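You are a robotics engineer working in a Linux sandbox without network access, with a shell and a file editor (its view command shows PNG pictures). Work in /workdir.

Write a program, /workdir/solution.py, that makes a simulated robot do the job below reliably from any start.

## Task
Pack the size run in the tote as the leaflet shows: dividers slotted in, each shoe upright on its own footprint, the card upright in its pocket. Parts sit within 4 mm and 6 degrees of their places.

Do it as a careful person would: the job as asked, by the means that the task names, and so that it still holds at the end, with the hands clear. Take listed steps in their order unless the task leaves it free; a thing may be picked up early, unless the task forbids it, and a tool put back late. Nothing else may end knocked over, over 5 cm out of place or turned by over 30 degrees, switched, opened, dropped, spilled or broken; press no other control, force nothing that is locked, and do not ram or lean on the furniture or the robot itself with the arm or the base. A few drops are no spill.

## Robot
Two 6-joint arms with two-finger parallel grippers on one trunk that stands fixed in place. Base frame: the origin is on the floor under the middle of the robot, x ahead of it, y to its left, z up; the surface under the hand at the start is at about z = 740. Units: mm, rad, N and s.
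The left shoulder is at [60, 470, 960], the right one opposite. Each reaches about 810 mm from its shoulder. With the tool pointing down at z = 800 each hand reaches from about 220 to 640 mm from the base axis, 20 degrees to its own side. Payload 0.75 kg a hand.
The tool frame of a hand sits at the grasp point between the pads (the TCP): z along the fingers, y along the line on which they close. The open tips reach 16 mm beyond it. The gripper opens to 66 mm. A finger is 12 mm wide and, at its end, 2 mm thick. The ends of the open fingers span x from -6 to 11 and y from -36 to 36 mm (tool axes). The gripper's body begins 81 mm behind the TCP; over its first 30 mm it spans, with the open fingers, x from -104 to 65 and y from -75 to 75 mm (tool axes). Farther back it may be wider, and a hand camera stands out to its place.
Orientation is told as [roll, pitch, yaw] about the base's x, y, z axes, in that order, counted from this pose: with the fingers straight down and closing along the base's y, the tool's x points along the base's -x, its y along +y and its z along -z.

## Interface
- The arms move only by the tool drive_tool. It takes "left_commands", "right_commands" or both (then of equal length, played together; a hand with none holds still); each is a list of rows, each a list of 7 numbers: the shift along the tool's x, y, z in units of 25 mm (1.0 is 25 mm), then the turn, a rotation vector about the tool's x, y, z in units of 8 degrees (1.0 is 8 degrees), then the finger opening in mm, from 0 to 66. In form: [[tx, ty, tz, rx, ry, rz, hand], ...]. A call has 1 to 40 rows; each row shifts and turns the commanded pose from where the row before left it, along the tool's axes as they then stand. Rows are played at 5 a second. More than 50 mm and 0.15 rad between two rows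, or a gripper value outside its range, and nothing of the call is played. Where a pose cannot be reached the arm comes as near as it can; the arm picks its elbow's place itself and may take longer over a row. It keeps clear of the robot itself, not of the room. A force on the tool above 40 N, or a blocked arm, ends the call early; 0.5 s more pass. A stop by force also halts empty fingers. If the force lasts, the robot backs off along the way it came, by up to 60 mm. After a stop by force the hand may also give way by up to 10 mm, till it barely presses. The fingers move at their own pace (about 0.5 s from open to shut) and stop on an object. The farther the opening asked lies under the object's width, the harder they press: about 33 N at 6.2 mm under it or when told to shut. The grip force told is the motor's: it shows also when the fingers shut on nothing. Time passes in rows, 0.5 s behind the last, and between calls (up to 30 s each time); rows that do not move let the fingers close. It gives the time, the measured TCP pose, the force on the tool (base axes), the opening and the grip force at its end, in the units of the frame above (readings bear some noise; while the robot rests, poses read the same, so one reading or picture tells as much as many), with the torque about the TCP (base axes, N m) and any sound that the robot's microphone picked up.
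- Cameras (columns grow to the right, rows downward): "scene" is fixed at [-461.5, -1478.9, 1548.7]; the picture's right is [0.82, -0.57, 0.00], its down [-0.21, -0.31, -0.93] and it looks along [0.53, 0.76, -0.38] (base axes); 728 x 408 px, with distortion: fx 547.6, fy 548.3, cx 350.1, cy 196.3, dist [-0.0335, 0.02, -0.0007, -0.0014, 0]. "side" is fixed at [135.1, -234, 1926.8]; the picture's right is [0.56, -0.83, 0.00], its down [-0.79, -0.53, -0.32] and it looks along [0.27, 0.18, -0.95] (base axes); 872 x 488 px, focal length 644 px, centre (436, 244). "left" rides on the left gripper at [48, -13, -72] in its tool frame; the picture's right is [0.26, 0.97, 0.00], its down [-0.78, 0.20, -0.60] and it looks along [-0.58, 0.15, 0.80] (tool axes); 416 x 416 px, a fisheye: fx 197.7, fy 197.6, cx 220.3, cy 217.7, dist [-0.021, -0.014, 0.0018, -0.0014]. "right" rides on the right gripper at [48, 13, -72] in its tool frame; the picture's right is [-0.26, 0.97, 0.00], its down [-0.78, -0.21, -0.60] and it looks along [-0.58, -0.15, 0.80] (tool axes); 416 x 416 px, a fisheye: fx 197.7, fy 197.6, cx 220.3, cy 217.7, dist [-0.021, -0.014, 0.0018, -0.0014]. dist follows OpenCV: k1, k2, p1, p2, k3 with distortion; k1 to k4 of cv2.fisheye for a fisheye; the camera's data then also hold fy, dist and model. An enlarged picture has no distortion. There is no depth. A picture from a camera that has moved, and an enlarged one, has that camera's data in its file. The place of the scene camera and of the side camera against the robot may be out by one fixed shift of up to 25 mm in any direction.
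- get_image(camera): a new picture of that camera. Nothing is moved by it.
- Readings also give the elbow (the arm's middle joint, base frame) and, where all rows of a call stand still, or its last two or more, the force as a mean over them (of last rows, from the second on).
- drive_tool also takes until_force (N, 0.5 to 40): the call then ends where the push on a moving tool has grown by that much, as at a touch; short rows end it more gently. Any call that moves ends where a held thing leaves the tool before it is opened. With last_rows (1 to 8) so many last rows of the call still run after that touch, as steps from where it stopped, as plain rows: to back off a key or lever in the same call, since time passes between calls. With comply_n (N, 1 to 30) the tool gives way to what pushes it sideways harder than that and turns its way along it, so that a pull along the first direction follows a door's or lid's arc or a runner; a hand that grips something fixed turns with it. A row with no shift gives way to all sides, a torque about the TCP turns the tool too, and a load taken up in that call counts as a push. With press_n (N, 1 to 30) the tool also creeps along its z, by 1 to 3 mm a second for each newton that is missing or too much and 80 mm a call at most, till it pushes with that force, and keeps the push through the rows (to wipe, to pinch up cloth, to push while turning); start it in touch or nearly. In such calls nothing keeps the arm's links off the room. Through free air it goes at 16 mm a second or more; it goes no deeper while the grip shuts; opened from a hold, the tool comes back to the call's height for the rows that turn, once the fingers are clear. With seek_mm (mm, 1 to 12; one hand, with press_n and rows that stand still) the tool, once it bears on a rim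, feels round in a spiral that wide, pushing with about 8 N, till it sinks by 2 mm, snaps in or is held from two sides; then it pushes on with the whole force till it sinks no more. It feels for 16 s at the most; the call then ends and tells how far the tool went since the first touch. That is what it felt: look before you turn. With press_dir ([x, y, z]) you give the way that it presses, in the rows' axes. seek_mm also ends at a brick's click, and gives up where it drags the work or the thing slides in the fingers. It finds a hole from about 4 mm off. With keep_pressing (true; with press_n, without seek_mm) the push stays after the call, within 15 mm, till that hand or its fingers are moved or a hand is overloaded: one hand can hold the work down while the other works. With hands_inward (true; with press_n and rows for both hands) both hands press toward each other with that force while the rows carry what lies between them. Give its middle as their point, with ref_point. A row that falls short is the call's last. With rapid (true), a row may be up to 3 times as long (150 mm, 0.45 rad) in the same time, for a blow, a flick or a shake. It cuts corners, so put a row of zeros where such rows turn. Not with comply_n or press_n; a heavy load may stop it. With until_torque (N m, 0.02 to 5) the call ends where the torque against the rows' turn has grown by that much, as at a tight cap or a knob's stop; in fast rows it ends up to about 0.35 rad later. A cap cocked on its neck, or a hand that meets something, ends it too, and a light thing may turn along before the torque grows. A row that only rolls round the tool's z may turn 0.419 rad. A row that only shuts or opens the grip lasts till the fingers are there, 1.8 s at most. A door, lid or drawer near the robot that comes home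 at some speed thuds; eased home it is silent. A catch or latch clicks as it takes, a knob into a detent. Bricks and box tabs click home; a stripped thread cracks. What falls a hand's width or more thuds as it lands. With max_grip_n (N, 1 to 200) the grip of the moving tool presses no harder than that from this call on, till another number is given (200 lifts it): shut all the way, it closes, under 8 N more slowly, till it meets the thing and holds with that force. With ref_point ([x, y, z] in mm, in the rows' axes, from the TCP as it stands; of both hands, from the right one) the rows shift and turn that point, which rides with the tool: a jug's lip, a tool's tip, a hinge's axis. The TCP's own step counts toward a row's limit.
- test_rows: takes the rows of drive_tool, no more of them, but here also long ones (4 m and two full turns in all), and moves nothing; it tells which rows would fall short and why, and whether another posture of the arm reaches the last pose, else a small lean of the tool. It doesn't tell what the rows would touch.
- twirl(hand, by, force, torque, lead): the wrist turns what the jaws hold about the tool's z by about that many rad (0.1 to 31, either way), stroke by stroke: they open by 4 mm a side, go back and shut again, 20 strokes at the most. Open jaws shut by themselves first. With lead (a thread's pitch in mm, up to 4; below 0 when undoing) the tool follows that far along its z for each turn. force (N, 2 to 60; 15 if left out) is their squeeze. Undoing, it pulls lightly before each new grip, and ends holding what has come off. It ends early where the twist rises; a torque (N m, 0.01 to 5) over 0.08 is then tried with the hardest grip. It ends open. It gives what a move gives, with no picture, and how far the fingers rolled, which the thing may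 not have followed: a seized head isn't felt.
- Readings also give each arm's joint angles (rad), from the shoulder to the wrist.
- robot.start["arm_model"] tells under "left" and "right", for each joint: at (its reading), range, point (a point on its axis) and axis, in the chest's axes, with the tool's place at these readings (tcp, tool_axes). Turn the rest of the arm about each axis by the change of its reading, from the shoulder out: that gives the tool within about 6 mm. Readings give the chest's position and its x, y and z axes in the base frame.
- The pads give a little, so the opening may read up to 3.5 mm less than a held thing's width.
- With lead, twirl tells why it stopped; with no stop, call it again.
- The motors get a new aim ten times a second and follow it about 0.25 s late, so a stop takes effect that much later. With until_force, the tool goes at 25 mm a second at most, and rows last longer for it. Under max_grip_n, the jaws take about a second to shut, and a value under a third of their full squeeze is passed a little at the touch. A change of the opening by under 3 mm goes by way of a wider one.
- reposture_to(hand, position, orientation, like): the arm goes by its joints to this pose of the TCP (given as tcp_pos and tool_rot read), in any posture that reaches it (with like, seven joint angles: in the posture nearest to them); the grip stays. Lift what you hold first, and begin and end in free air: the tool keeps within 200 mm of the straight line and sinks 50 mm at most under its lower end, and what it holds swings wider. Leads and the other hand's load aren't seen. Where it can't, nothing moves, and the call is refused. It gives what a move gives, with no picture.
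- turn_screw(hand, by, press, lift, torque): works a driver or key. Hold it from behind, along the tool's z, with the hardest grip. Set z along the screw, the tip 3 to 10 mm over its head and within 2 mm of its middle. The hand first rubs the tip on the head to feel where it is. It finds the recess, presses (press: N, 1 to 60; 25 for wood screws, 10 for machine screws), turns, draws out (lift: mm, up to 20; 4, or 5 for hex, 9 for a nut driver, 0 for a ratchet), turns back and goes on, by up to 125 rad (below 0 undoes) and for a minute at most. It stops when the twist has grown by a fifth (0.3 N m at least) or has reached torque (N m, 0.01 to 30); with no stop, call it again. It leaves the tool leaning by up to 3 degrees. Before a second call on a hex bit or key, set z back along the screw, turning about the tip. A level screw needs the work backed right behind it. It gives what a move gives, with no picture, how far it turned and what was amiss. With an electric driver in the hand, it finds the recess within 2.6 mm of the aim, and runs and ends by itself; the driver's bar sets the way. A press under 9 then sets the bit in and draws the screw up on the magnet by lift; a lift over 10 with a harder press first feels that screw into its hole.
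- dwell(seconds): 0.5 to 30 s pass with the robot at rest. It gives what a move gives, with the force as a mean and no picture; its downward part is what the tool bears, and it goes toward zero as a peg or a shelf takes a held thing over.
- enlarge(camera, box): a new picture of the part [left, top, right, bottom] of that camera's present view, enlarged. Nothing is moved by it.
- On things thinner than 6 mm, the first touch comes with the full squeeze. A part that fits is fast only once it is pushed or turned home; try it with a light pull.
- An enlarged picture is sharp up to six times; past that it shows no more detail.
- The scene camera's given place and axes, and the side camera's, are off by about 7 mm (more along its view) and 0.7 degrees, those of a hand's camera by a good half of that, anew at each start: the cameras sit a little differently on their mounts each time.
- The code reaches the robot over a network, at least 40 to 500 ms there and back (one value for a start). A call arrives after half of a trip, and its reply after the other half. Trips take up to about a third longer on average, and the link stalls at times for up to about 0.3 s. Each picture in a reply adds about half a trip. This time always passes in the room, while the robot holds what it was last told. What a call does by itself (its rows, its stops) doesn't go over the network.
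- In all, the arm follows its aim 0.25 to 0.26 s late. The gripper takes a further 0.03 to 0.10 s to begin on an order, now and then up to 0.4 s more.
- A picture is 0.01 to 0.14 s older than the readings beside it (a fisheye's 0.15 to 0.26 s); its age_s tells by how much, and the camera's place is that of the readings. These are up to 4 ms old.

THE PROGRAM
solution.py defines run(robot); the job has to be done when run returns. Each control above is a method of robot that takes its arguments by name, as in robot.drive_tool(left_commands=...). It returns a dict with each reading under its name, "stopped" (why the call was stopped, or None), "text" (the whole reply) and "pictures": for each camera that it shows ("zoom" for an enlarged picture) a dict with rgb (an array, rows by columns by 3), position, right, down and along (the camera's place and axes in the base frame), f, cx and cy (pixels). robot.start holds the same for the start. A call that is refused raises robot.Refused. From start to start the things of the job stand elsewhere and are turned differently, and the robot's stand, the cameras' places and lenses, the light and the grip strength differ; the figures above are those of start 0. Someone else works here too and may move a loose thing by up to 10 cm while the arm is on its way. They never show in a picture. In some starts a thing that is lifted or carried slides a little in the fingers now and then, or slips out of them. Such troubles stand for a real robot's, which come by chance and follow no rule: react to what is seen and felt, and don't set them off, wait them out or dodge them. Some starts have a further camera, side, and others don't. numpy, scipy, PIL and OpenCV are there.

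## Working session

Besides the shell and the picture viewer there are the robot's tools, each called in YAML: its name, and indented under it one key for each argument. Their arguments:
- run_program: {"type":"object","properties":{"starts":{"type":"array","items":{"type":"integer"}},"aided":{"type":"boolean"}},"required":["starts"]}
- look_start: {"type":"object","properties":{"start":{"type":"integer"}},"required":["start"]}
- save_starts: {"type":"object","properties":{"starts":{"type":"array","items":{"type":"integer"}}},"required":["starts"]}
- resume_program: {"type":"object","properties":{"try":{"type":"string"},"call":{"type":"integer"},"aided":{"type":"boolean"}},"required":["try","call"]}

Start 0 reads:
t: 0.0
left_tcp_pos: [379.9, 340.7, 1091.3]
left_tool_rot: [0.003, 0.014, -0.001]
left_ft_force: [0.8, -0.6, -0.3]
left_torque: [0.02, 0.03, 0.02]
left_finger_gap: 66.0
left_grip_force: 0.0
left_joint angles: [0.384, -0.035, 0.0, 1.508, 0.002, 1.682, 0.38]
left_elbow: [104.8, 449.8, 1262.2]
right_tcp_pos: [341.5, -86.8, 1027.1]
right_tool_rot: [-0.014, 0.011, 0.004]
right_ft_force: [0.5, 0.3, 0.9]
right_torque: [-0.02, 0.0, -0.01]
right_finger_gap: 66.0
right_grip_force: 0.1
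right_joint angles: [0.937, 0.431, 0.0, 1.075, 0.002, 1.653, 0.932]
right_elbow: [165.4, -324.7, 1207.0]
chest position: [0.1, -0.0, 960.0]
chest axes: [[1.0, -0.0002, 0.0], [0.0002, 1.0, 0.0], [0.0, 0.0, 1.0]]
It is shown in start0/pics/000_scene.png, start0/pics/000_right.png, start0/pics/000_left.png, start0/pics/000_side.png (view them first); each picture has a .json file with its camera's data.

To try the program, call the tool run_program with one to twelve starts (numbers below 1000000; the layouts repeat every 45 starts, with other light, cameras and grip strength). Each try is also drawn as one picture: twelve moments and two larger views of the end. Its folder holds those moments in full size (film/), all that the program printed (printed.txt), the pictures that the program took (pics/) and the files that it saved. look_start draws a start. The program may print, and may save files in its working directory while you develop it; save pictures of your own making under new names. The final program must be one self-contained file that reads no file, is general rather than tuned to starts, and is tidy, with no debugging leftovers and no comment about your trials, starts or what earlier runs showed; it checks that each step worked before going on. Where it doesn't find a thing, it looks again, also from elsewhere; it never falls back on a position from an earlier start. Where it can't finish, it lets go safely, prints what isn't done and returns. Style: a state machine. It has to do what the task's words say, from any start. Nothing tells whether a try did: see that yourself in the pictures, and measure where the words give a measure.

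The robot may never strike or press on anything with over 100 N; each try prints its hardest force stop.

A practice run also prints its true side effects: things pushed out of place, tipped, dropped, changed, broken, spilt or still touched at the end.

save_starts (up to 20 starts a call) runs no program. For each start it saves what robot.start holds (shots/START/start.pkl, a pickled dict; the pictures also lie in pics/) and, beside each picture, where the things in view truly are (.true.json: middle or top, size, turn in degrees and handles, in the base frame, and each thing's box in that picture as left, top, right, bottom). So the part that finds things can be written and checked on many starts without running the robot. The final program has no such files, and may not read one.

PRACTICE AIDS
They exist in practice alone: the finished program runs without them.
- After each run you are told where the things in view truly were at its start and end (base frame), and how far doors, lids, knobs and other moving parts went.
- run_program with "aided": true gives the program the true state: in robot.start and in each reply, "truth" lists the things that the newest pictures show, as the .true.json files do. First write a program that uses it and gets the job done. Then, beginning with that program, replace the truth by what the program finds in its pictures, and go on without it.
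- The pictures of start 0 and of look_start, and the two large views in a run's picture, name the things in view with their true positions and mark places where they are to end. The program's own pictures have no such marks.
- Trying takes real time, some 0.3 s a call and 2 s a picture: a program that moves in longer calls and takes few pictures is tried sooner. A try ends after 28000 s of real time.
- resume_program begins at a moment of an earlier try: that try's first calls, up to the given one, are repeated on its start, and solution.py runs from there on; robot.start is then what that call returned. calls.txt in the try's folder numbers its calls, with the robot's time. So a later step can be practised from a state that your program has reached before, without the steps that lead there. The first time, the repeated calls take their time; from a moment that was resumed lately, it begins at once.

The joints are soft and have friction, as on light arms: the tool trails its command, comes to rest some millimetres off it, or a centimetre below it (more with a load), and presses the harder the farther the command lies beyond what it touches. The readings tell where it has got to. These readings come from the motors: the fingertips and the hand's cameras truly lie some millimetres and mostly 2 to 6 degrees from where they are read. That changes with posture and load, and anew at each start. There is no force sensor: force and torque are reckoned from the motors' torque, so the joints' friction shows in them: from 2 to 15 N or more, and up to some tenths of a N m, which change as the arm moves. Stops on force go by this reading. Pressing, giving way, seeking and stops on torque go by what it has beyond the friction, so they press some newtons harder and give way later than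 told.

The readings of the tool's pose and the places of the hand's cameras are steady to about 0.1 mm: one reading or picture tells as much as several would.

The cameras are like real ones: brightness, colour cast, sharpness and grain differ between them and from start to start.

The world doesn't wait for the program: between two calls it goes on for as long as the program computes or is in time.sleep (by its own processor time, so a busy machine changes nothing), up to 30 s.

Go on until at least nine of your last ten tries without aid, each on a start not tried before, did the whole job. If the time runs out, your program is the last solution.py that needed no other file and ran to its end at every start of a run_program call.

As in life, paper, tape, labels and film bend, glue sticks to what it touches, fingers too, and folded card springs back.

```bash
cd /workdir; ls -laR . | head -50; cat start0/pics/*.json; nproc; free -g; python3 -c "import cv2, numpy, scipy; print(cv2.__version__, numpy.__version__, scipy.__version__)"; pip list 2>/dev/null
```

```text
.:
total 16
drwxr-xr-x  4 agent agent 4096 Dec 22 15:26 .
drwxr-xr-x 22 root  root  4096 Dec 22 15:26 ..
drwxr-xr-x  2 agent agent 4096 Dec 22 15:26 pics
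drwxr-xr-x  3 agent agent 4096 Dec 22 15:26 start0

./pics:
total 8
drwxr-xr-x 2 agent agent 4096 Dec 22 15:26 .
drwxr-xr-x 4 agent agent 4096 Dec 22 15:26 ..

./start0:
total 12
drwxr-xr-x 3 agent agent 4096 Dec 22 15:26 .
drwxr-xr-x 4 agent agent 4096 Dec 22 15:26 ..
drwxr-xr-x 2 agent agent 4096 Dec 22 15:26 pics

./start0/pics:
total 1448
drwxr-xr-x 2 agent agent   4096 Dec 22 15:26 .
drwxr-xr-x 3 agent agent   4096 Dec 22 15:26 ..
-rw-r--r-- 1 agent agent    272 Jan  1  1970 000_left.json
-rw-r--r-- 1 agent agent 214528 Jan  1  1970 000_left.png
-rw-r--r-- 1 agent agent    272 Jan  1  1970 000_right.json
-rw-r--r-- 1 agent agent 239098 Jan  1  1970 000_right.png
-rw-r--r-- 1 agent agent    276 Jan  1  1970 000_scene.json
-rw-r--r-- 1 agent agent 372860 Jan  1  1970 000_scene.png
-rw-r--r-- 1 agent agent    197 Jan  1  1970 000_side.json
-rw-r--r-- 1 agent agent 620712 Jan  1  1970 000_side.png
{"position": [332.6, 328.2, 1164.7], "right": [-0.2539, 0.9672, 0.0083], "down": [0.7848, 0.2011, 0.5862], "along": [0.5653, 0.1553, -0.8101], "f": 197.7, "cx": 220.3, "cy": 217.7, "fy": 197.6, "dist": [-0.021, -0.014, 0.0018, -0.0014], "model": "fisheye", "age_s": 0.195}{"position": [295.0, -72.9, 1100.0], "right": [0.2522, 0.9676, -0.0151], "down": [0.783, -0.1948, 0.5907], "along": [0.5685, -0.1608, -0.8068], "f": 197.7, "cx": 220.3, "cy": 217.7, "fy": 197.6, "dist": [-0.021, -0.014, 0.0018, -0.0014], "model": "fisheye", "age_s": 0.16}{"position": [-461.5, -1478.9, 1548.7], "right": [0.8231, -0.568, 0.0], "down": [-0.2146, -0.3109, -0.9259], "along": [0.5259, 0.7621, -0.3778], "f": 547.6, "cx": 350.1, "cy": 196.3, "fy": 548.3, "dist": [-0.0335, 0.02, -0.0007, -0.0014, 0], "model": "radial", "age_s": 0.085}{"position": [135.1, -234.0, 1926.8], "right": [0.5566, -0.8308, 0.0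], "down": [-0.7857, -0.5264, -0.3249], "along": [0.2699, 0.1808, -0.9457], "f": 644.4, "cx": 436.0, "cy": 244.0, "age_s": 0.095}2
               total        used        free      shared  buff/cache   available
Mem:               3           0           3           0           0           3
Swap:              0           0           0
4.12.0 2.3.5 1.16.1
```

View /workdir/start0/pics/000_scene.png

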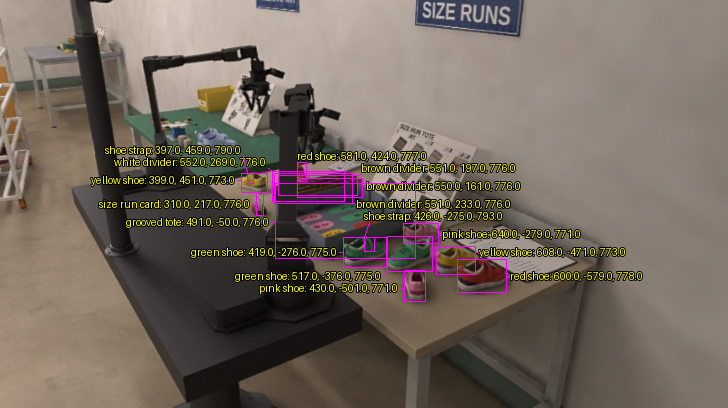

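View /workdir/start0/pics/000_right.png

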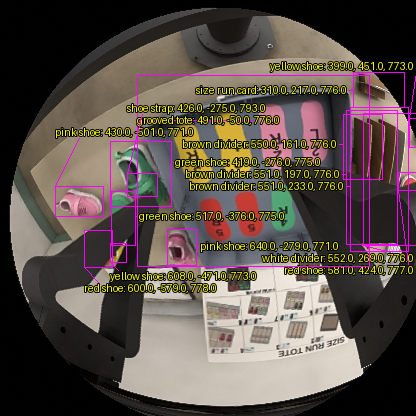

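View /workdir/start0/pics/000_left.png

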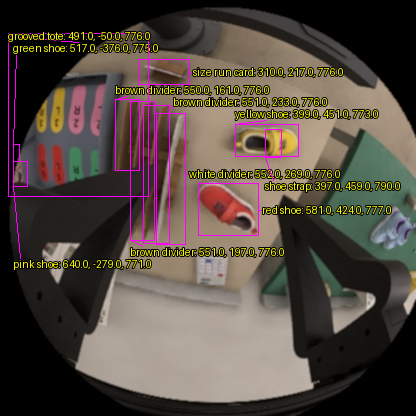

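View /workdir/start0/pics/000_side.png

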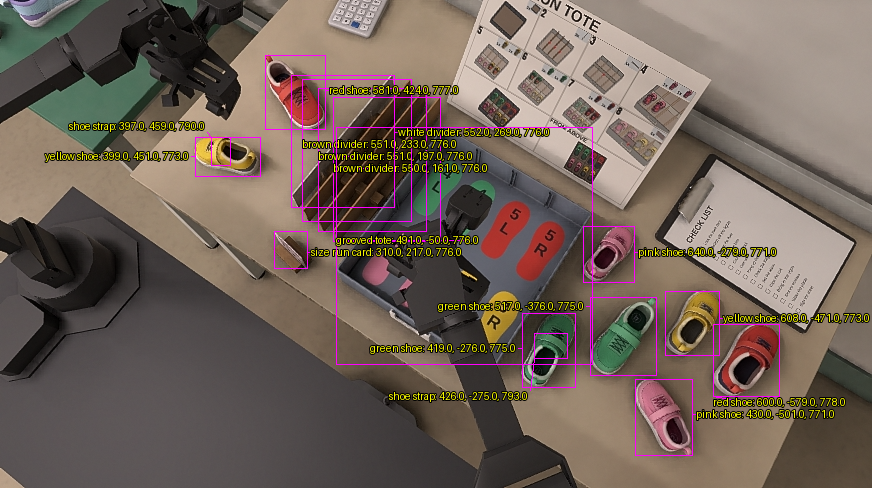

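save_starts:
  starts: [0,1,2,3,4,5,6,7,8,9,10,11,12,13,14,15,16,17,18,19]

```text
shots/0: start.pkl, pics/000_scene.true.json, pics/000_right.true.json, pics/000_left.true.json, pics/000_side.true.json
shots/1: start.pkl, pics/000_scene.true.json, pics/000_right.true.json, pics/000_left.true.json, pics/000_side.true.json
shots/2: start.pkl, pics/000_scene.true.json, pics/000_right.true.json, pics/000_left.true.json, pics/000_side.true.json
shots/3: start.pkl, pics/000_scene.true.json, pics/000_right.true.json, pics/000_left.true.json, pics/000_side.true.json
shots/4: start.pkl, pics/000_scene.true.json, pics/000_right.true.json, pics/000_left.true.json, pics/000_side.true.json
shots/5: start.pkl, pics/000_scene.true.json, pics/000_right.true.json, pics/000_left.true.json, pics/000_side.true.json
shots/6: start.pkl, pics/000_scene.true.json, pics/000_right.true.json, pics/000_left.true.json, pics/000_side.true.json
shots/7: start.pkl, pics/000_scene.true.json, pics/000_right.true.json, pics/000_left.true.json, pics/000_side.true.json
shots/8: start.pkl, pics/000_scene.true.json, pics/000_right.true.json, pics/000_left.true.json, pics/000_side.true.json
shots/9: start.pkl, pics/000_scene.true.json, pics/000_right.true.json, pics/000_left.true.json, pics/000_side.true.json
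shots/10: start.pkl, pics/000_scene.true.json, pics/000_right.true.json, pics/000_left.true.json, pics/000_side.true.json
shots/11: start.pkl, pics/000_scene.true.json, pics/000_right.true.json, pics/000_left.true.json, pics/000_side.true.json
shots/12: start.pkl, pics/000_scene.true.json, pics/000_right.true.json, pics/000_left.true.json, pics/000_side.true.json
shots/13: start.pkl, pics/000_scene.true.json, pics/000_right.true.json, pics/000_left.true.json, pics/000_side.true.json
shots/14: start.pkl, pics/000_scene.true.json, pics/000_right.true.json, pics/000_left.true.json, pics/000_side.true.json
shots/15: start.pkl, pics/000_scene.true.json, pics/000_right.true.json, pics/000_left.true.json, pics/000_side.true.json
shots/16: start.pkl, pics/000_scene.true.json, pics/000_right.true.json, pics/000_left.true.json, pics/000_side.true.json
shots/17: start.pkl, pics/000_scene.true.json, pics/000_right.true.json, pics/000_left.true.json, pics/000_side.true.json
shots/18: start.pkl, pics/000_scene.true.json, pics/000_right.true.json, pics/000_left.true.json, pics/000_side.true.json
shots/19: start.pkl, pics/000_scene.true.json, pics/000_right.true.json, pics/000_left.true.json, pics/000_side.true.json
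```

```bash
cd /workdir; ls -la shots/0 shots/0/pics; cat shots/0/pics/000_side.true.json; python3 -c "
import pickle
d=pickle.load(open('shots/0/start.pkl','rb'))
for k,v in d.items():
    if k=='pictures':
        for c,p in v.items(): print(c,{a:(b if a!='rgb' else b.shape) for a,b in p.items()})
    else: print(k,repr(v))
"
```

```text
shots/0:
total 3152
drwxr-xr-x  3 agent agent    4096 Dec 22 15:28 .
drwxr-xr-x 22 agent agent    4096 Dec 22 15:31 ..
drwxr-xr-x  2 agent agent    4096 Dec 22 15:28 pics
-rw-r--r--  1 agent agent 3211332 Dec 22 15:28 start.pkl

shots/0/pics:
total 1428
drwxr-xr-x 2 agent agent   4096 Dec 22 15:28 .
drwxr-xr-x 3 agent agent   4096 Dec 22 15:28 ..
-rw-r--r-- 1 agent agent    272 Jan  1  1970 000_left.json
-rw-r--r-- 1 agent agent 203061 Jan  1  1970 000_left.png
-rw-r--r-- 1 agent agent   2742 Jan  1  1970 000_left.true.json
-rw-r--r-- 1 agent agent    272 Jan  1  1970 000_right.json
-rw-r--r-- 1 agent agent 227916 Jan  1  1970 000_right.png
-rw-r--r-- 1 agent agent   2864 Jan  1  1970 000_right.true.json
-rw-r--r-- 1 agent agent    276 Jan  1  1970 000_scene.json
-rw-r--r-- 1 agent agent 368098 Jan  1  1970 000_scene.png
-rw-r--r-- 1 agent agent   2897 Jan  1  1970 000_scene.true.json
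-rw-r--r-- 1 agent agent    197 Jan  1  1970 000_side.json
-rw-r--r-- 1 agent agent 615592 Jan  1  1970 000_side.png
-rw-r--r-- 1 agent agent   2892 Jan  1  1970 000_side.true.json
{"time_s": 0.0, "things": [{"name": "brown divider", "centre": [550.0, 161.0, 776.0], "size": [341.0, 3.0, 60.0], "yaw": -1.0, "tilt": 0, "foot_top_z": [746.0, 806.0], "box": [333, 97, 440, 241]}, {"name": "brown divider", "centre": [551.0, 197.0, 776.0], "size": [341.0, 3.0, 60.0], "yaw": -1.0, "tilt": 0, "foot_top_z": [746.0, 806.0], "box": [318, 88, 426, 231]}, {"name": "brown divider", "centre": [551.0, 233.0, 776.0], "size": [341.0, 3.0, 60.0], "yaw": -1.0, "tilt": 0, "foot_top_z": [746.0, 806.0], "box": [302, 79, 411, 221]}, {"name": "white divider", "centre": [552.0, 269.0, 776.0], "size": [319.0, 3.0, 60.0], "yaw": -1.0, "tilt": 0, "foot_top_z": [746.0, 806.0], "box": [291, 75, 394, 207]}, {"name": "pink shoe", "centre": [430.0, -501.0, 771.0], "size": [54.0, 135.0, 62.0], "yaw": -35.0, "tilt": 0, "foot_top_z": [740.0, 802.0], "box": [635, 379, 692, 455]}, {"name": "pink shoe", "centre": [640.0, -279.0, 771.0], "size": [54.0, 135.0, 62.0], "yaw": -97.0, "tilt": 0, "foot_top_z": [740.0, 802.0], "box": [583, 226, 634, 282]}, {"name": "yellow shoe", "centre": [399.0, 451.0, 773.0], "size": [58.0, 144.0, 67.0], "yaw": 15.0, "tilt": 0, "foot_top_z": [740.0, 807.0], "box": [195, 137, 260, 176]}, {"name": "yellow shoe", "centre": [608.0, -471.0, 773.0], "size": [58.0, 144.0, 67.0], "yaw": -95.0, "tilt": 0, "foot_top_z": [740.0, 807.0], "box": [665, 291, 719, 355]}, {"name": "green shoe", "centre": [419.0, -276.0, 775.0], "size": [61.0, 153.0, 71.0], "yaw": -86.0, "tilt": 0, "foot_top_z": [740.0, 811.0], "box": [522, 313, 575, 387]}, {"name": "green shoe", "centre": [517.0, -376.0, 775.0], "size":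 [61.0, 153.0, 71.0], "yaw": 84.0, "tilt": 0, "foot_top_z": [740.0, 811.0], "box": [590, 297, 656, 375]}, {"name": "red shoe", "centre": [600.0, -579.0, 778.0], "size": [65.0, 163.0, 75.0], "yaw": -98.0, "tilt": 0, "foot_top_z": [740.0, 815.0], "box": [713, 324, 779, 396]}, {"name": "red shoe", "centre": [581.0, 424.0, 777.0], "size": [65.0, 163.0, 75.0], "yaw": 162.0, "tilt": 0, "foot_top_z": [740.0, 815.0], "box": [265, 55, 325, 129]}, {"name": "size run card", "centre": [310.0, 217.0, 776.0], "size": [74.0, 2.0, 60.0], "yaw": -100.0, "tilt": 2, "foot_top_z": [746.0, 806.0], "box": [274, 231, 307, 268]}, {"name": "grooved tote", "centre": [491.0, -50.0, 776.0], "size": [329.0, 358.0, 72.0], "yaw": -90.0, "tilt": 0, "foot_top_z": [740.0, 812.0], "box": [336, 127, 592, 364]}, {"name": "shoe strap", "centre": [426.0, -275.0, 793.0], "handles": [[421.0, -248.0, 777.0]], "moves": "turns", "axis": [1.0, 0.07, 0.0], "pivot": [425.0, -302.0, 774.0], "now": -0.0, "shut_open": [0.0, 110.0], "box": [534, 333, 567, 358]}, {"name": "shoe strap", "centre": [397.0, 459.0, 790.0], "handles": [[373.0, 449.0, 775.0]], "moves": "turns", "axis": [-0.26, 0.97, 0.0], "pivot": [422.0, 462.0, 772.0], "now": -0.0, "shut_open": [0.0, 110.0], "box": [211, 137, 230, 165]}]}stopped None
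text 't: 0.0\nleft_tcp_pos: [379.9, 340.7, 1091.3]\nleft_tool_rot: [0.003, 0.014, -0.001]\nleft_ft_force: [0.8, -0.6, -0.3]\nleft_torque: [0.02, 0.03, 0.02]\nleft_finger_gap: 66.0\nleft_grip_force: 0.0\nleft_joint angles: [0.384, -0.035, 0.0, 1.508, 0.002, 1.682, 0.38]\nleft_elbow: [104.8, 449.8, 1262.2]\nright_tcp_pos: [341.5, -86.8, 1027.1]\nright_tool_rot: [-0.014, 0.011, 0.004]\nright_ft_force: [0.5, 0.3, 0.9]\nright_torque: [-0.02, 0.0, -0.01]\nright_finger_gap: 66.0\nright_grip_force: 0.1\nright_joint angles: [0.937, 0.431, 0.0, 1.075, 0.002, 1.653, 0.932]\nright_elbow: [165.4, -324.7, 1207.0]\nchest position: [0.1, -0.0, 960.0]\nchest axes: [[1.0, -0.0002, 0.0], [0.0002, 1.0, 0.0], [0.0, 0.0, 1.0]]'
t 0.0
left_tcp_pos [379.9, 340.7, 1091.3]
left_tool_rot [0.003, 0.014, -0.001]
left_ft_force [0.8, -0.6, -0.3]
left_torque [0.02, 0.03, 0.02]
left_finger_gap 66.0
left_grip_force 0.0
left_joint angles [0.384, -0.035, 0.0, 1.508, 0.002, 1.682, 0.38]
left_elbow [104.8, 449.8, 1262.2]
right_tcp_pos [341.5, -86.8, 1027.1]
right_tool_rot [-0.014, 0.011, 0.004]
right_ft_force [0.5, 0.3, 0.9]
right_torque [-0.02, 0.0, -0.01]
right_finger_gap 66.0
right_grip_force 0.1
right_joint angles [0.937, 0.431, 0.0, 1.075, 0.002, 1.653, 0.932]
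right_elbow [165.4, -324.7, 1207.0]
chest position [0.1, -0.0, 960.0]
chest axes [[1.0, -0.0002, 0.0], [0.0002, 1.0, 0.0], [0.0, 0.0, 1.0]]
scene {'position': array([ -461.5, -1478.9,  1548.7]), 'right': array([ 0.8231, -0.568 ,  0.    ]), 'down': array([-0.2146, -0.3109, -0.9259]), 'along': array([ 0.5259,  0.7621, -0.3778]), 'f': 547.6, 'cx': 350.1, 'cy': 196.3, 'fy': 548.3, 'dist': array([-0.0335,  0.02  , -0.0007, -0.0014,  0.    ]), 'model': 'radial', 'age_s': 0.085, 'rgb': (408, 728, 3)}
right {'position': array([ 295. ,  -72.9, 1100. ]), 'right': array([ 0.2522,  0.9676, -0.0151]), 'down': array([ 0.783 , -0.1948,  0.5907]), 'along': array([ 0.5685, -0.1608, -0.8068]), 'f': 197.7, 'cx': 220.3, 'cy': 217.7, 'fy': 197.6, 'dist': array([-0.021 , -0.014 ,  0.0018, -0.0014]), 'model': 'fisheye', 'age_s': 0.16, 'rgb': (416, 416, 3)}
left {'position': array([ 332.6,  328.2, 1164.7]), 'right': array([-0.2539,  0.9672,  0.0083]), 'down': array([0.7848, 0.2011, 0.5862]), 'along': array([ 0.5653,  0.1553, -0.8101]), 'f': 197.7, 'cx': 220.3, 'cy': 217.7, 'fy': 197.6, 'dist': array([-0.021 , -0.014 ,  0.0018, -0.0014]), 'model': 'fisheye', 'age_s': 0.195, 'rgb': (416, 416, 3)}
side {'position': array([ 135.1, -234. , 1926.8]), 'right': array([ 0.5566, -0.8308,  0.    ]), 'down': array([-0.7857, -0.5264, -0.3249]), 'along': array([ 0.2699,  0.1808, -0.9457]), 'f': 644.4, 'cx': 436.0, 'cy': 244.0, 'age_s': 0.095, 'rgb': (488, 872, 3)}
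arm_model {'left': {'at': [0.38345, -0.03421, 0.0, 1.50849, 0.00175, 1.68285, 0.38101], 'range': [[-3.05433, 3.05433], [-1.81514, 1.22173], [0.0, 0.0], [0.03491, 3.10669], [-3.05433, 3.05433], [-1.8326, 2.19911], [-3.05433, 3.05433]], 'point': [[60.0, 470.0, -48.0], [60.0, 470.0, 0.0], [60.0, 470.0, 0.0], [105.7, 451.6, 301.9], [290.3, 377.1, 321.1], [382.6, 339.9, 330.8], [381.0, 340.3, 226.0]], 'axis': [[0.0, 0.0, -1.0], [0.3741, 0.9274, 0.0], [0.0, 0.0, 0.0], [0.3741, 0.9274, 0.0], [-0.9231, 0.3723, -0.0964], [0.3742, 0.9273, -0.0017], [0.015, -0.0042, 0.9999]], 'slides': [False, False, False, False, False, False, False], 'tcp': [379.7, 340.7, 131.1], 'tool_axes': [[-0.9999, 0.0018, 0.0142], [0.0019, 1.0, 0.0042], [-0.0142, 0.0042, -0.9999]]}, 'right': {'at': [0.93654, 0.43145, 0.0, 1.07512, 0.00157, 1.65265, 0.93201], 'range': [[-3.05433, 3.05433], [-1.81514, 1.22173], [0.0, 0.0], [0.03491, 3.10669], [-3.05433, 3.05433], [-1.8326, 2.19911], [-3.05433, 3.05433]], 'point': [[60.0, -470.0, -48.1], [60.0, -470.0, 0.0], [60.0, -470.0, 0.0], [166.4, -325.4, 247.6], [284.7, -164.6, 260.4], [343.8, -84.2, 266.9], [342.6, -85.6, 162.1]], 'axis': [[0.0, 0.0, 1.0], [-0.8055, 0.5926, 0.0], [0.0, 0.0, 0.0], [-0.8055, 0.5926, 0.0], [0.5914, 0.8038, 0.0642], [-0.8055, 0.5925, 0.0015], [-0.0117, -0.0133, -0.9998]], 'slides': [False, False, False, False, False, False, False], 'tcp': [341.6, -86.9, 67.1], 'tool_axes': [[-0.9999, -0.0038, 0.0109], [-0.0039, 0.9999, -0.0133], [-0.0109, -0.0133, -0.9999]]}}
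```

View /workdir/shots/0/pics/000_side.png

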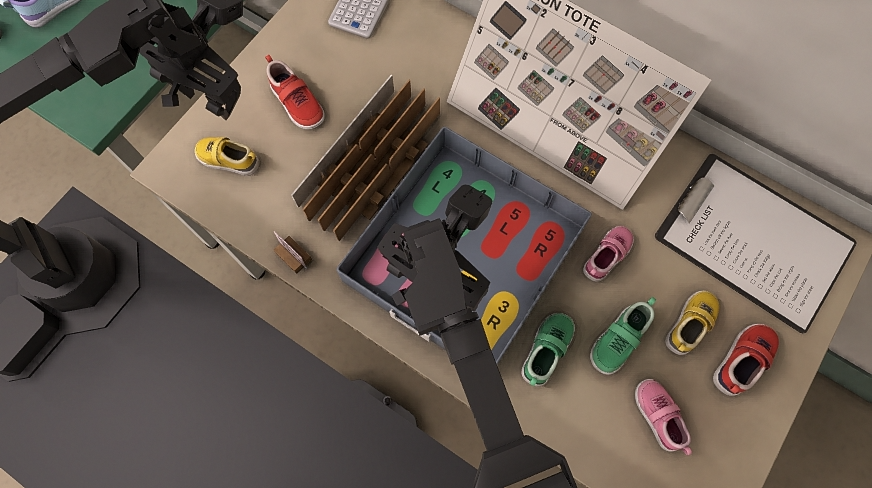

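```bash
cd /workdir; mkdir -p tmp; cat > mont.py <<'E'
import sys, cv2, numpy as np
def mont(files, out, cols=3, w=None):
    ims=[cv2.imread(f) if isinstance(f,str) else f for f in files]
    if w: ims=[cv2.resize(i,(w,int(i.shape[0]*w/i.shape[1])),interpolation=cv2.INTER_AREA if w<i.shape[1] else cv2.INTER_CUBIC) for i in ims]
    H=max(i.shape[0] for i in ims); W=max(i.shape[1] for i in ims)
    rows=(len(ims)+cols-1)//cols
    M=np.zeros((rows*H,cols*W,3),np.uint8)
    for k,i in enumerate(ims):
        M[k//cols*H:k//cols*H+i.shape[0],k%cols*W:k%cols*W+i.shape[1]]=i
    cv2.imwrite(out,M)
if __name__=='__main__':
    mont(sys.argv[4:],sys.argv[1],int(sys.argv[2]),int(sys.argv[3]) or None)
E
python3 mont.py tmp/a.png 2 0 shots/{1,2,3,4,5,6}/pics/000_side.png; python3 mont.py tmp/b.png 2 0 shots/{7,8,9,10,11,12}/pics/000_side.png
python3 - <<'E'
import json,glob
for s in range(20):
    T={}
    for f in glob.glob(f'shots/{s}/pics/*.true.json'):
        for t in json.load(open(f))['things']:
            T[(t['name'],tuple(t['centre']))]=t
    print('--',s)
    for k in sorted(T):
        t=T[k]
        if 'size' in t and ('shoe' not in t['name']): print('  ',t['name'],t['centre'],t['size'],t['yaw'],t['tilt'],t['foot_top_z'])
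E
```

```text
-- 0
   brown divider [550.0, 161.0, 776.0] [341.0, 3.0, 60.0] -1.0 0 [746.0, 806.0]
   brown divider [551.0, 197.0, 776.0] [341.0, 3.0, 60.0] -1.0 0 [746.0, 806.0]
   brown divider [551.0, 233.0, 776.0] [341.0, 3.0, 60.0] -1.0 0 [746.0, 806.0]
   grooved tote [491.0, -50.0, 776.0] [329.0, 358.0, 72.0] -90.0 0 [740.0, 812.0]
   size run card [310.0, 217.0, 776.0] [74.0, 2.0, 60.0] -100.0 2 [746.0, 806.0]
   white divider [552.0, 269.0, 776.0] [319.0, 3.0, 60.0] -1.0 0 [746.0, 806.0]
-- 1
   brown divider [544.0, 220.0, 776.0] [341.0, 3.0, 60.0] -2.0 0 [746.0, 806.0]
   brown divider [545.0, 256.0, 776.0] [341.0, 3.0, 60.0] -2.0 0 [746.0, 806.0]
   brown divider [546.0, 292.0, 776.0] [341.0, 3.0, 60.0] -2.0 0 [746.0, 806.0]
   size run card [298.0, 292.0, 776.0] [74.0, 2.0, 60.0] -82.0 2 [746.0, 806.0]
   white divider [548.0, 328.0, 776.0] [319.0, 3.0, 60.0] -2.0 0 [746.0, 806.0]
-- 2
   brown divider [581.0, 133.0, 776.0] [341.0, 3.0, 60.0] 0.0 0 [746.0, 806.0]
   brown divider [581.0, 169.0, 776.0] [341.0, 3.0, 60.0] 0.0 0 [746.0, 806.0]
   brown divider [581.0, 205.0, 776.0] [341.0, 3.0, 60.0] 0.0 0 [746.0, 806.0]
   grooved tote [441.0, -100.0, 776.0] [329.0, 358.0, 72.0] -90.0 0 [740.0, 812.0]
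   size run card [349.0, 160.0, 776.0] [74.0, 2.0, 60.0] -105.0 2 [746.0, 806.0]
   white divider [581.0, 241.0, 776.0] [319.0, 3.0, 60.0] 0.0 0 [746.0, 806.0]
-- 3
   brown divider [567.0, 338.0, 776.0] [341.0, 3.0, 60.0] 2.0 0 [746.0, 806.0]
   brown divider [568.0, 302.0, 776.0] [341.0, 3.0, 60.0] 2.0 0 [746.0, 806.0]
   brown divider [569.0, 266.0, 776.0] [341.0, 3.0, 60.0] 2.0 0 [746.0, 806.0]
   grooved tote [492.0, 50.0, 776.0] [329.0, 358.0, 72.0] -90.0 0 [740.0, 812.0]
   size run card [344.0, 329.0, 776.0] [74.0, 2.0, 60.0] -103.0 2 [746.0, 806.0]
   white divider [566.0, 374.0, 776.0] [319.0, 3.0, 60.0] 2.0 0 [746.0, 806.0]
-- 4
   brown divider [492.0, 176.0, 776.0] [341.0, 3.0, 60.0] -5.0 0 [746.0, 806.0]
   brown divider [495.0, 212.0, 776.0] [341.0, 3.0, 60.0] -5.0 0 [746.0, 806.0]
   brown divider [498.0, 248.0, 776.0] [341.0, 3.0, 60.0] -5.0 0 [746.0, 806.0]
   card stand [256.0, 205.0, 751.0] [60.0, 40.0, 22.0] -84.0 0 [740.0, 762.0]
   grooved tote [441.0, -50.0, 776.0] [329.0, 358.0, 72.0] -90.0 0 [740.0, 812.0]
   size run card [257.0, 206.0, 776.0] [74.0, 2.0, 60.0] -84.0 2 [746.0, 806.0]
   white divider [501.0, 284.0, 776.0] [319.0, 3.0, 60.0] -5.0 0 [746.0, 806.0]
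-- 5
   brown divider [538.0, 195.0, 776.0] [341.0, 3.0, 60.0] -7.0 0 [746.0, 806.0]
   brown divider [543.0, 231.0, 776.0] [341.0, 3.0, 60.0] -7.0 0 [746.0, 806.0]
   brown divider [548.0, 267.0, 776.0] [341.0, 3.0, 60.0] -7.0 0 [746.0, 806.0]
   grooved tote [441.0, -50.0, 776.0] [329.0, 358.0, 72.0] -90.0 0 [740.0, 812.0]
   size run card [320.0, 260.0, 776.0] [74.0, 2.0, 60.0] -104.0 2 [746.0, 806.0]
   white divider [552.0, 302.0, 776.0] [319.0, 3.0, 60.0] -7.0 0 [746.0, 806.0]
-- 6
   brown divider [525.0, 232.0, 776.0] [341.0, 3.0, 60.0] 1.0 0 [746.0, 806.0]
   brown divider [525.0, 268.0, 776.0] [341.0, 3.0, 60.0] 1.0 0 [746.0, 806.0]
   brown divider [526.0, 196.0, 776.0] [341.0, 3.0, 60.0] 1.0 0 [746.0, 806.0]
   card stand [292.0, 221.0, 751.0] [60.0, 40.0, 22.0] -72.0 0 [740.0, 762.0]
   divider stand [525.0, 250.0, 752.0] [152.0, 200.0, 24.0] -89.0 0 [740.0, 764.0]
   size run card [293.0, 222.0, 776.0] [74.0, 2.0, 60.0] -72.0 2 [746.0, 806.0]
   white divider [524.0, 304.0, 776.0] [319.0, 3.0, 60.0] 1.0 0 [746.0, 806.0]
-- 7
   brown divider [576.0, 149.0, 776.0] [341.0, 3.0, 60.0] -7.0 0 [746.0, 806.0]
   brown divider [580.0, 185.0, 776.0] [341.0, 3.0, 60.0] -7.0 0 [746.0, 806.0]
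   brown divider [584.0, 220.0, 776.0] [341.0, 3.0, 60.0] -7.0 0 [746.0, 806.0]
   card stand [351.0, 136.0, 751.0] [60.0, 40.0, 22.0] -122.0 0 [740.0, 762.0]
   grooved tote [491.0, -100.0, 776.0] [329.0, 358.0, 72.0] -90.0 0 [740.0, 812.0]
   size run card [352.0, 135.0, 776.0] [74.0, 2.0, 60.0] -122.0 2 [746.0, 806.0]
   white divider [588.0, 256.0, 776.0] [319.0, 3.0, 60.0] -7.0 0 [746.0, 806.0]
-- 8
   brown divider [548.0, 217.0, 776.0] [341.0, 3.0, 60.0] 1.0 0 [746.0, 806.0]
   brown divider [548.0, 253.0, 776.0] [341.0, 3.0, 60.0] 1.0 0 [746.0, 806.0]
   brown divider [549.0, 181.0, 776.0] [341.0, 3.0, 60.0] 1.0 0 [746.0, 806.0]
   card stand [325.0, 259.0, 751.0] [60.0, 40.0, 22.0] -92.0 0 [740.0, 762.0]
   grooved tote [491.0, -50.0, 776.0] [329.0, 358.0, 72.0] -90.0 0 [740.0, 812.0]
   size run card [326.0, 259.0, 776.0] [74.0, 2.0, 60.0] -92.0 2 [746.0, 806.0]
   white divider [547.0, 289.0, 776.0] [319.0, 3.0, 60.0] 1.0 0 [746.0, 806.0]
-- 9
   brown divider [499.0, 107.0, 776.0] [341.0, 3.0, 60.0] -2.0 0 [746.0, 806.0]
   brown divider [500.0, 143.0, 776.0] [341.0, 3.0, 60.0] -2.0 0 [746.0, 806.0]
   brown divider [501.0, 179.0, 776.0] [341.0, 3.0, 60.0] -2.0 0 [746.0, 806.0]
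   card stand [288.0, 229.0, 751.0] [60.0, 40.0, 22.0] -98.0 0 [740.0, 762.0]
   grooved tote [441.0, -100.0, 776.0] [329.0, 358.0, 72.0] -90.0 0 [740.0, 812.0]
   size run card [290.0, 228.0, 776.0] [74.0, 2.0, 60.0] -98.0 2 [746.0, 806.0]
   white divider [502.0, 215.0, 776.0] [319.0, 3.0, 60.0] -2.0 0 [746.0, 806.0]
-- 10
   brown divider [493.0, 73.0, 776.0] [341.0, 3.0, 60.0] -1.0 0 [746.0, 806.0]
   brown divider [494.0, 109.0, 776.0] [341.0, 3.0, 60.0] -1.0 0 [746.0, 806.0]
   brown divider [494.0, 145.0, 776.0] [341.0, 3.0, 60.0] -1.0 0 [746.0, 806.0]
   card stand [264.0, 77.0, 751.0] [60.0, 40.0, 22.0] -108.0 0 [740.0, 762.0]
   divider stand [494.0, 127.0, 752.0] [152.0, 200.0, 24.0] -91.0 0 [740.0, 764.0]
   size run card [265.0, 77.0, 776.0] [74.0, 2.0, 60.0] -108.0 2 [746.0, 806.0]
   white divider [494.0, 181.0, 776.0] [319.0, 3.0, 60.0] -1.0 0 [746.0, 806.0]
-- 11
   brown divider [613.0, 245.0, 776.0] [341.0, 3.0, 60.0] 1.0 0 [746.0, 806.0]
   brown divider [614.0, 173.0, 776.0] [341.0, 3.0, 60.0] 1.0 0 [746.0, 806.0]
   brown divider [614.0, 209.0, 776.0] [341.0, 3.0, 60.0] 1.0 0 [746.0, 806.0]
   card stand [372.0, 204.0, 751.0] [60.0, 40.0, 22.0] -102.0 0 [740.0, 762.0]
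   grooved tote [541.0, -50.0, 776.0] [329.0, 358.0, 72.0] -90.0 0 [740.0, 812.0]
   size run card [374.0, 203.0, 776.0] [74.0, 2.0, 60.0] -102.0 2 [746.0, 806.0]
   white divider [612.0, 281.0, 776.0] [319.0, 3.0, 60.0] 1.0 0 [746.0, 806.0]
-- 12
   brown divider [557.0, 253.0, 776.0] [341.0, 3.0, 60.0] 1.0 0 [746.0, 806.0]
   brown divider [557.0, 289.0, 776.0] [341.0, 3.0, 60.0] 1.0 0 [746.0, 806.0]
   brown divider [558.0, 217.0, 776.0] [341.0, 3.0, 60.0] 1.0 0 [746.0, 806.0]
   size run card [320.0, 231.0, 776.0] [74.0, 2.0, 60.0] -73.0 2 [746.0, 806.0]
   white divider [556.0, 325.0, 776.0] [319.0, 3.0, 60.0] 1.0 0 [746.0, 806.0]
-- 13
   brown divider [470.0, 81.0, 776.0] [341.0, 3.0, 60.0] -5.0 0 [746.0, 806.0]
   brown divider [473.0, 116.0, 776.0] [341.0, 3.0, 60.0] -5.0 0 [746.0, 806.0]
   brown divider [476.0, 152.0, 776.0] [341.0, 3.0, 60.0] -5.0 0 [746.0, 806.0]
   grooved tote [391.0, -150.0, 776.0] [329.0, 358.0, 72.0] -90.0 0 [740.0, 812.0]
   size run card [231.0, 72.0, 776.0] [74.0, 2.0, 60.0] -100.0 2 [746.0, 806.0]
   white divider [479.0, 188.0, 776.0] [319.0, 3.0, 60.0] -5.0 0 [746.0, 806.0]
-- 14
   brown divider [489.0, 112.0, 776.0] [341.0, 3.0, 60.0] 0.0 0 [746.0, 806.0]
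   brown divider [490.0, 148.0, 776.0] [341.0, 3.0, 60.0] 0.0 0 [746.0, 806.0]
   brown divider [490.0, 184.0, 776.0] [341.0, 3.0, 60.0] 0.0 0 [746.0, 806.0]
   card stand [271.0, 123.0, 751.0] [60.0, 40.0, 22.0] -91.0 0 [740.0, 762.0]
   grooved tote [391.0, -100.0, 776.0] [329.0, 358.0, 72.0] -90.0 0 [740.0, 812.0]
   size run card [272.0, 123.0, 776.0] [74.0, 2.0, 60.0] -91.0 2 [746.0, 806.0]
   white divider [490.0, 220.0, 776.0] [319.0, 3.0, 60.0] 0.0 0 [746.0, 806.0]
-- 15
   brown divider [568.0, 124.0, 776.0] [341.0, 3.0, 60.0] -4.0 0 [746.0, 806.0]
   brown divider [570.0, 160.0, 776.0] [341.0, 3.0, 60.0] -4.0 0 [746.0, 806.0]
   brown divider [573.0, 196.0, 776.0] [341.0, 3.0, 60.0] -4.0 0 [746.0, 806.0]
   card stand [326.0, 173.0, 751.0] [60.0, 40.0, 22.0] -65.0 0 [740.0, 762.0]
   grooved tote [491.0, -100.0, 776.0] [329.0, 358.0, 72.0] -90.0 0 [740.0, 812.0]
   size run card [327.0, 173.0, 776.0] [74.0, 2.0, 60.0] -65.0 2 [746.0, 806.0]
   white divider [575.0, 232.0, 776.0] [319.0, 3.0, 60.0] -4.0 0 [746.0, 806.0]
-- 16
   brown divider [611.0, 78.0, 776.0] [341.0, 3.0, 60.0] 0.0 0 [746.0, 806.0]
   brown divider [611.0, 114.0, 776.0] [341.0, 3.0, 60.0] 0.0 0 [746.0, 806.0]
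   brown divider [611.0, 150.0, 776.0] [341.0, 3.0, 60.0] 0.0 0 [746.0, 806.0]
   grooved tote [491.0, -150.0, 776.0] [329.0, 358.0, 72.0] -90.0 0 [740.0, 812.0]
   size run card [360.0, 188.0, 776.0] [74.0, 2.0, 60.0] -104.0 2 [746.0, 806.0]
   white divider [611.0, 186.0, 776.0] [319.0, 3.0, 60.0] 0.0 0 [746.0, 806.0]
-- 17
   brown divider [550.0, 105.0, 776.0] [341.0, 3.0, 60.0] 0.0 0 [746.0, 806.0]
   brown divider [551.0, 141.0, 776.0] [341.0, 3.0, 60.0] 0.0 0 [746.0, 806.0]
   brown divider [551.0, 177.0, 776.0] [341.0, 3.0, 60.0] 0.0 0 [746.0, 806.0]
   card stand [339.0, 175.0, 751.0] [60.0, 40.0, 22.0] -99.0 0 [740.0, 762.0]
   grooved tote [491.0, -100.0, 776.0] [329.0, 358.0, 72.0] -90.0 0 [740.0, 812.0]
   size run card [341.0, 174.0, 776.0] [74.0, 2.0, 60.0] -99.0 2 [746.0, 806.0]
   white divider [551.0, 213.0, 776.0] [319.0, 3.0, 60.0] 0.0 0 [746.0, 806.0]
-- 18
   brown divider [522.0, 76.0, 776.0] [341.0, 3.0, 60.0] -3.0 0 [746.0, 806.0]
   brown divider [523.0, 112.0, 776.0] [341.0, 3.0, 60.0] -3.0 0 [746.0, 806.0]
   brown divider [525.0, 148.0, 776.0] [341.0, 3.0, 60.0] -3.0 0 [746.0, 806.0]
   card stand [295.0, 185.0, 751.0] [60.0, 40.0, 22.0] -83.0 0 [740.0, 762.0]
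   grooved tote [441.0, -150.0, 776.0] [329.0, 358.0, 72.0] -90.0 0 [740.0, 812.0]
   size run card [296.0, 185.0, 776.0] [74.0, 2.0, 60.0] -83.0 2 [746.0, 806.0]
   white divider [527.0, 184.0, 776.0] [319.0, 3.0, 60.0] -3.0 0 [746.0, 806.0]
-- 19
   brown divider [556.0, 131.0, 776.0] [341.0, 3.0, 60.0] -2.0 0 [746.0, 806.0]
   brown divider [557.0, 167.0, 776.0] [341.0, 3.0, 60.0] -2.0 0 [746.0, 806.0]
   brown divider [558.0, 203.0, 776.0] [341.0, 3.0, 60.0] -2.0 0 [746.0, 806.0]
   card stand [336.0, 229.0, 751.0] [60.0, 40.0, 22.0] -67.0 0 [740.0, 762.0]
   grooved tote [491.0, -100.0, 776.0] [329.0, 358.0, 72.0] -90.0 0 [740.0, 812.0]
   size run card [337.0, 230.0, 776.0] [74.0, 2.0, 60.0] -67.0 2 [746.0, 806.0]
   white divider [559.0, 239.0, 776.0] [319.0, 3.0, 60.0] -2.0 0 [746.0, 806.0]
```

View /workdir/tmp/a.png

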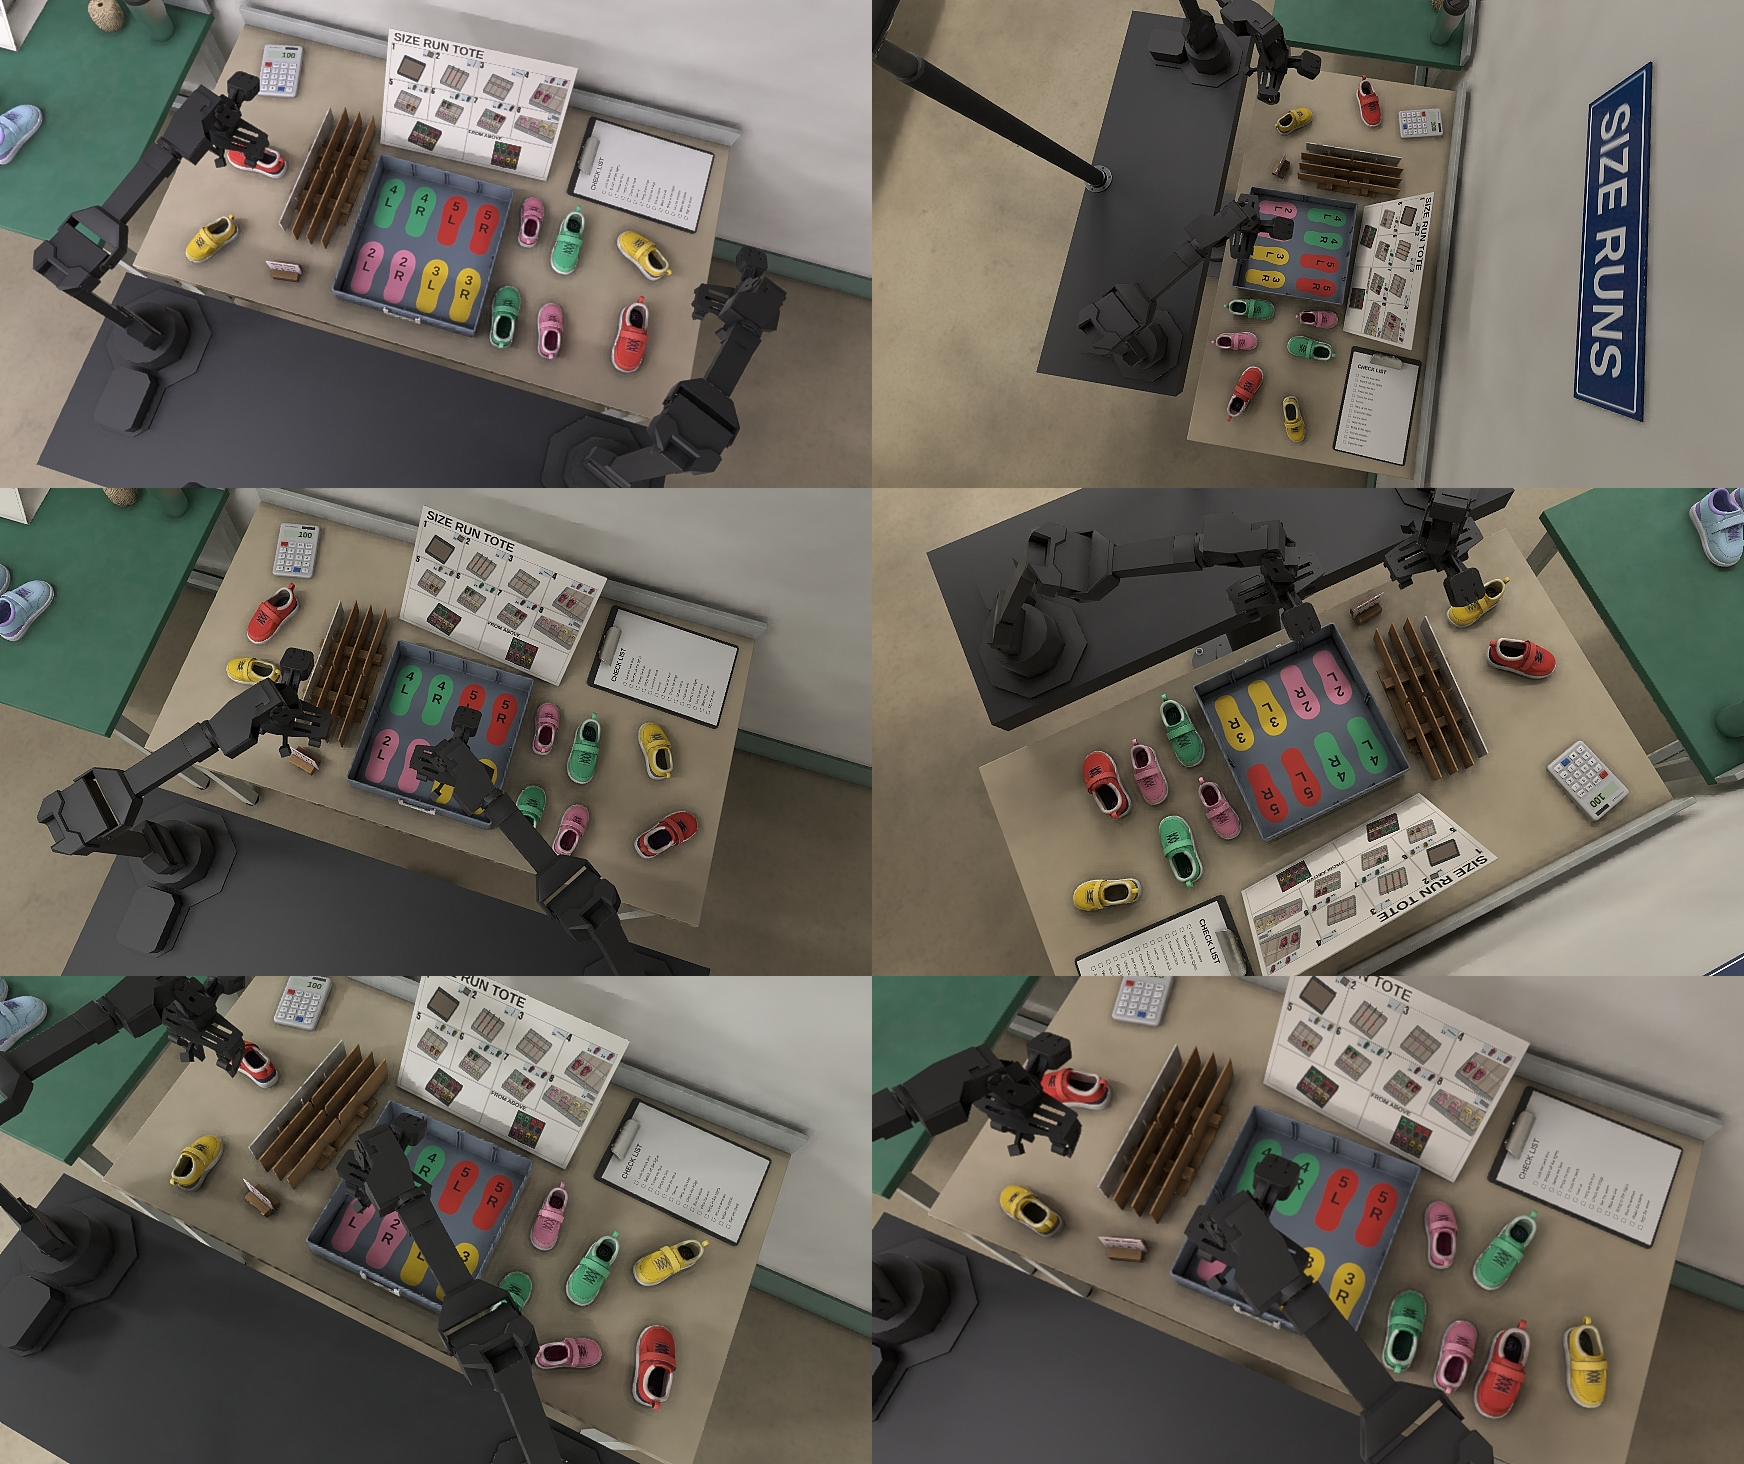

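```bash
cd /workdir; cat > solution.py <<'E'
def run(robot):
    for cam, box in [("side",[380,20,590,190]),("side",[385,40,490,125]),("side",[480,55,585,145]),("side",[385,110,560,185]),("side",[320,145,530,345]),("side",[365,285,445,340]),("side",[270,100,390,255]),("side",[250,240,320,295]),("side",[400,150,490,205]),("side",[480,185,690,385])]:
        r = robot.enlarge(camera=cam, box=box)
        p = r["pictures"]["zoom"]
        print({k:(v if k!='rgb' else v.shape) for k,v in p.items()})
        print(r["text"])
    print(robot.start.get("truth"))
    r = robot.enlarge(camera="left", box=[100,100,300,300])
    p = r["pictures"]["zoom"]
    print({k:(v if k!='rgb' else v.shape) for k,v in p.items()})
    print(r.keys())
E
```

```text
(no output)
```

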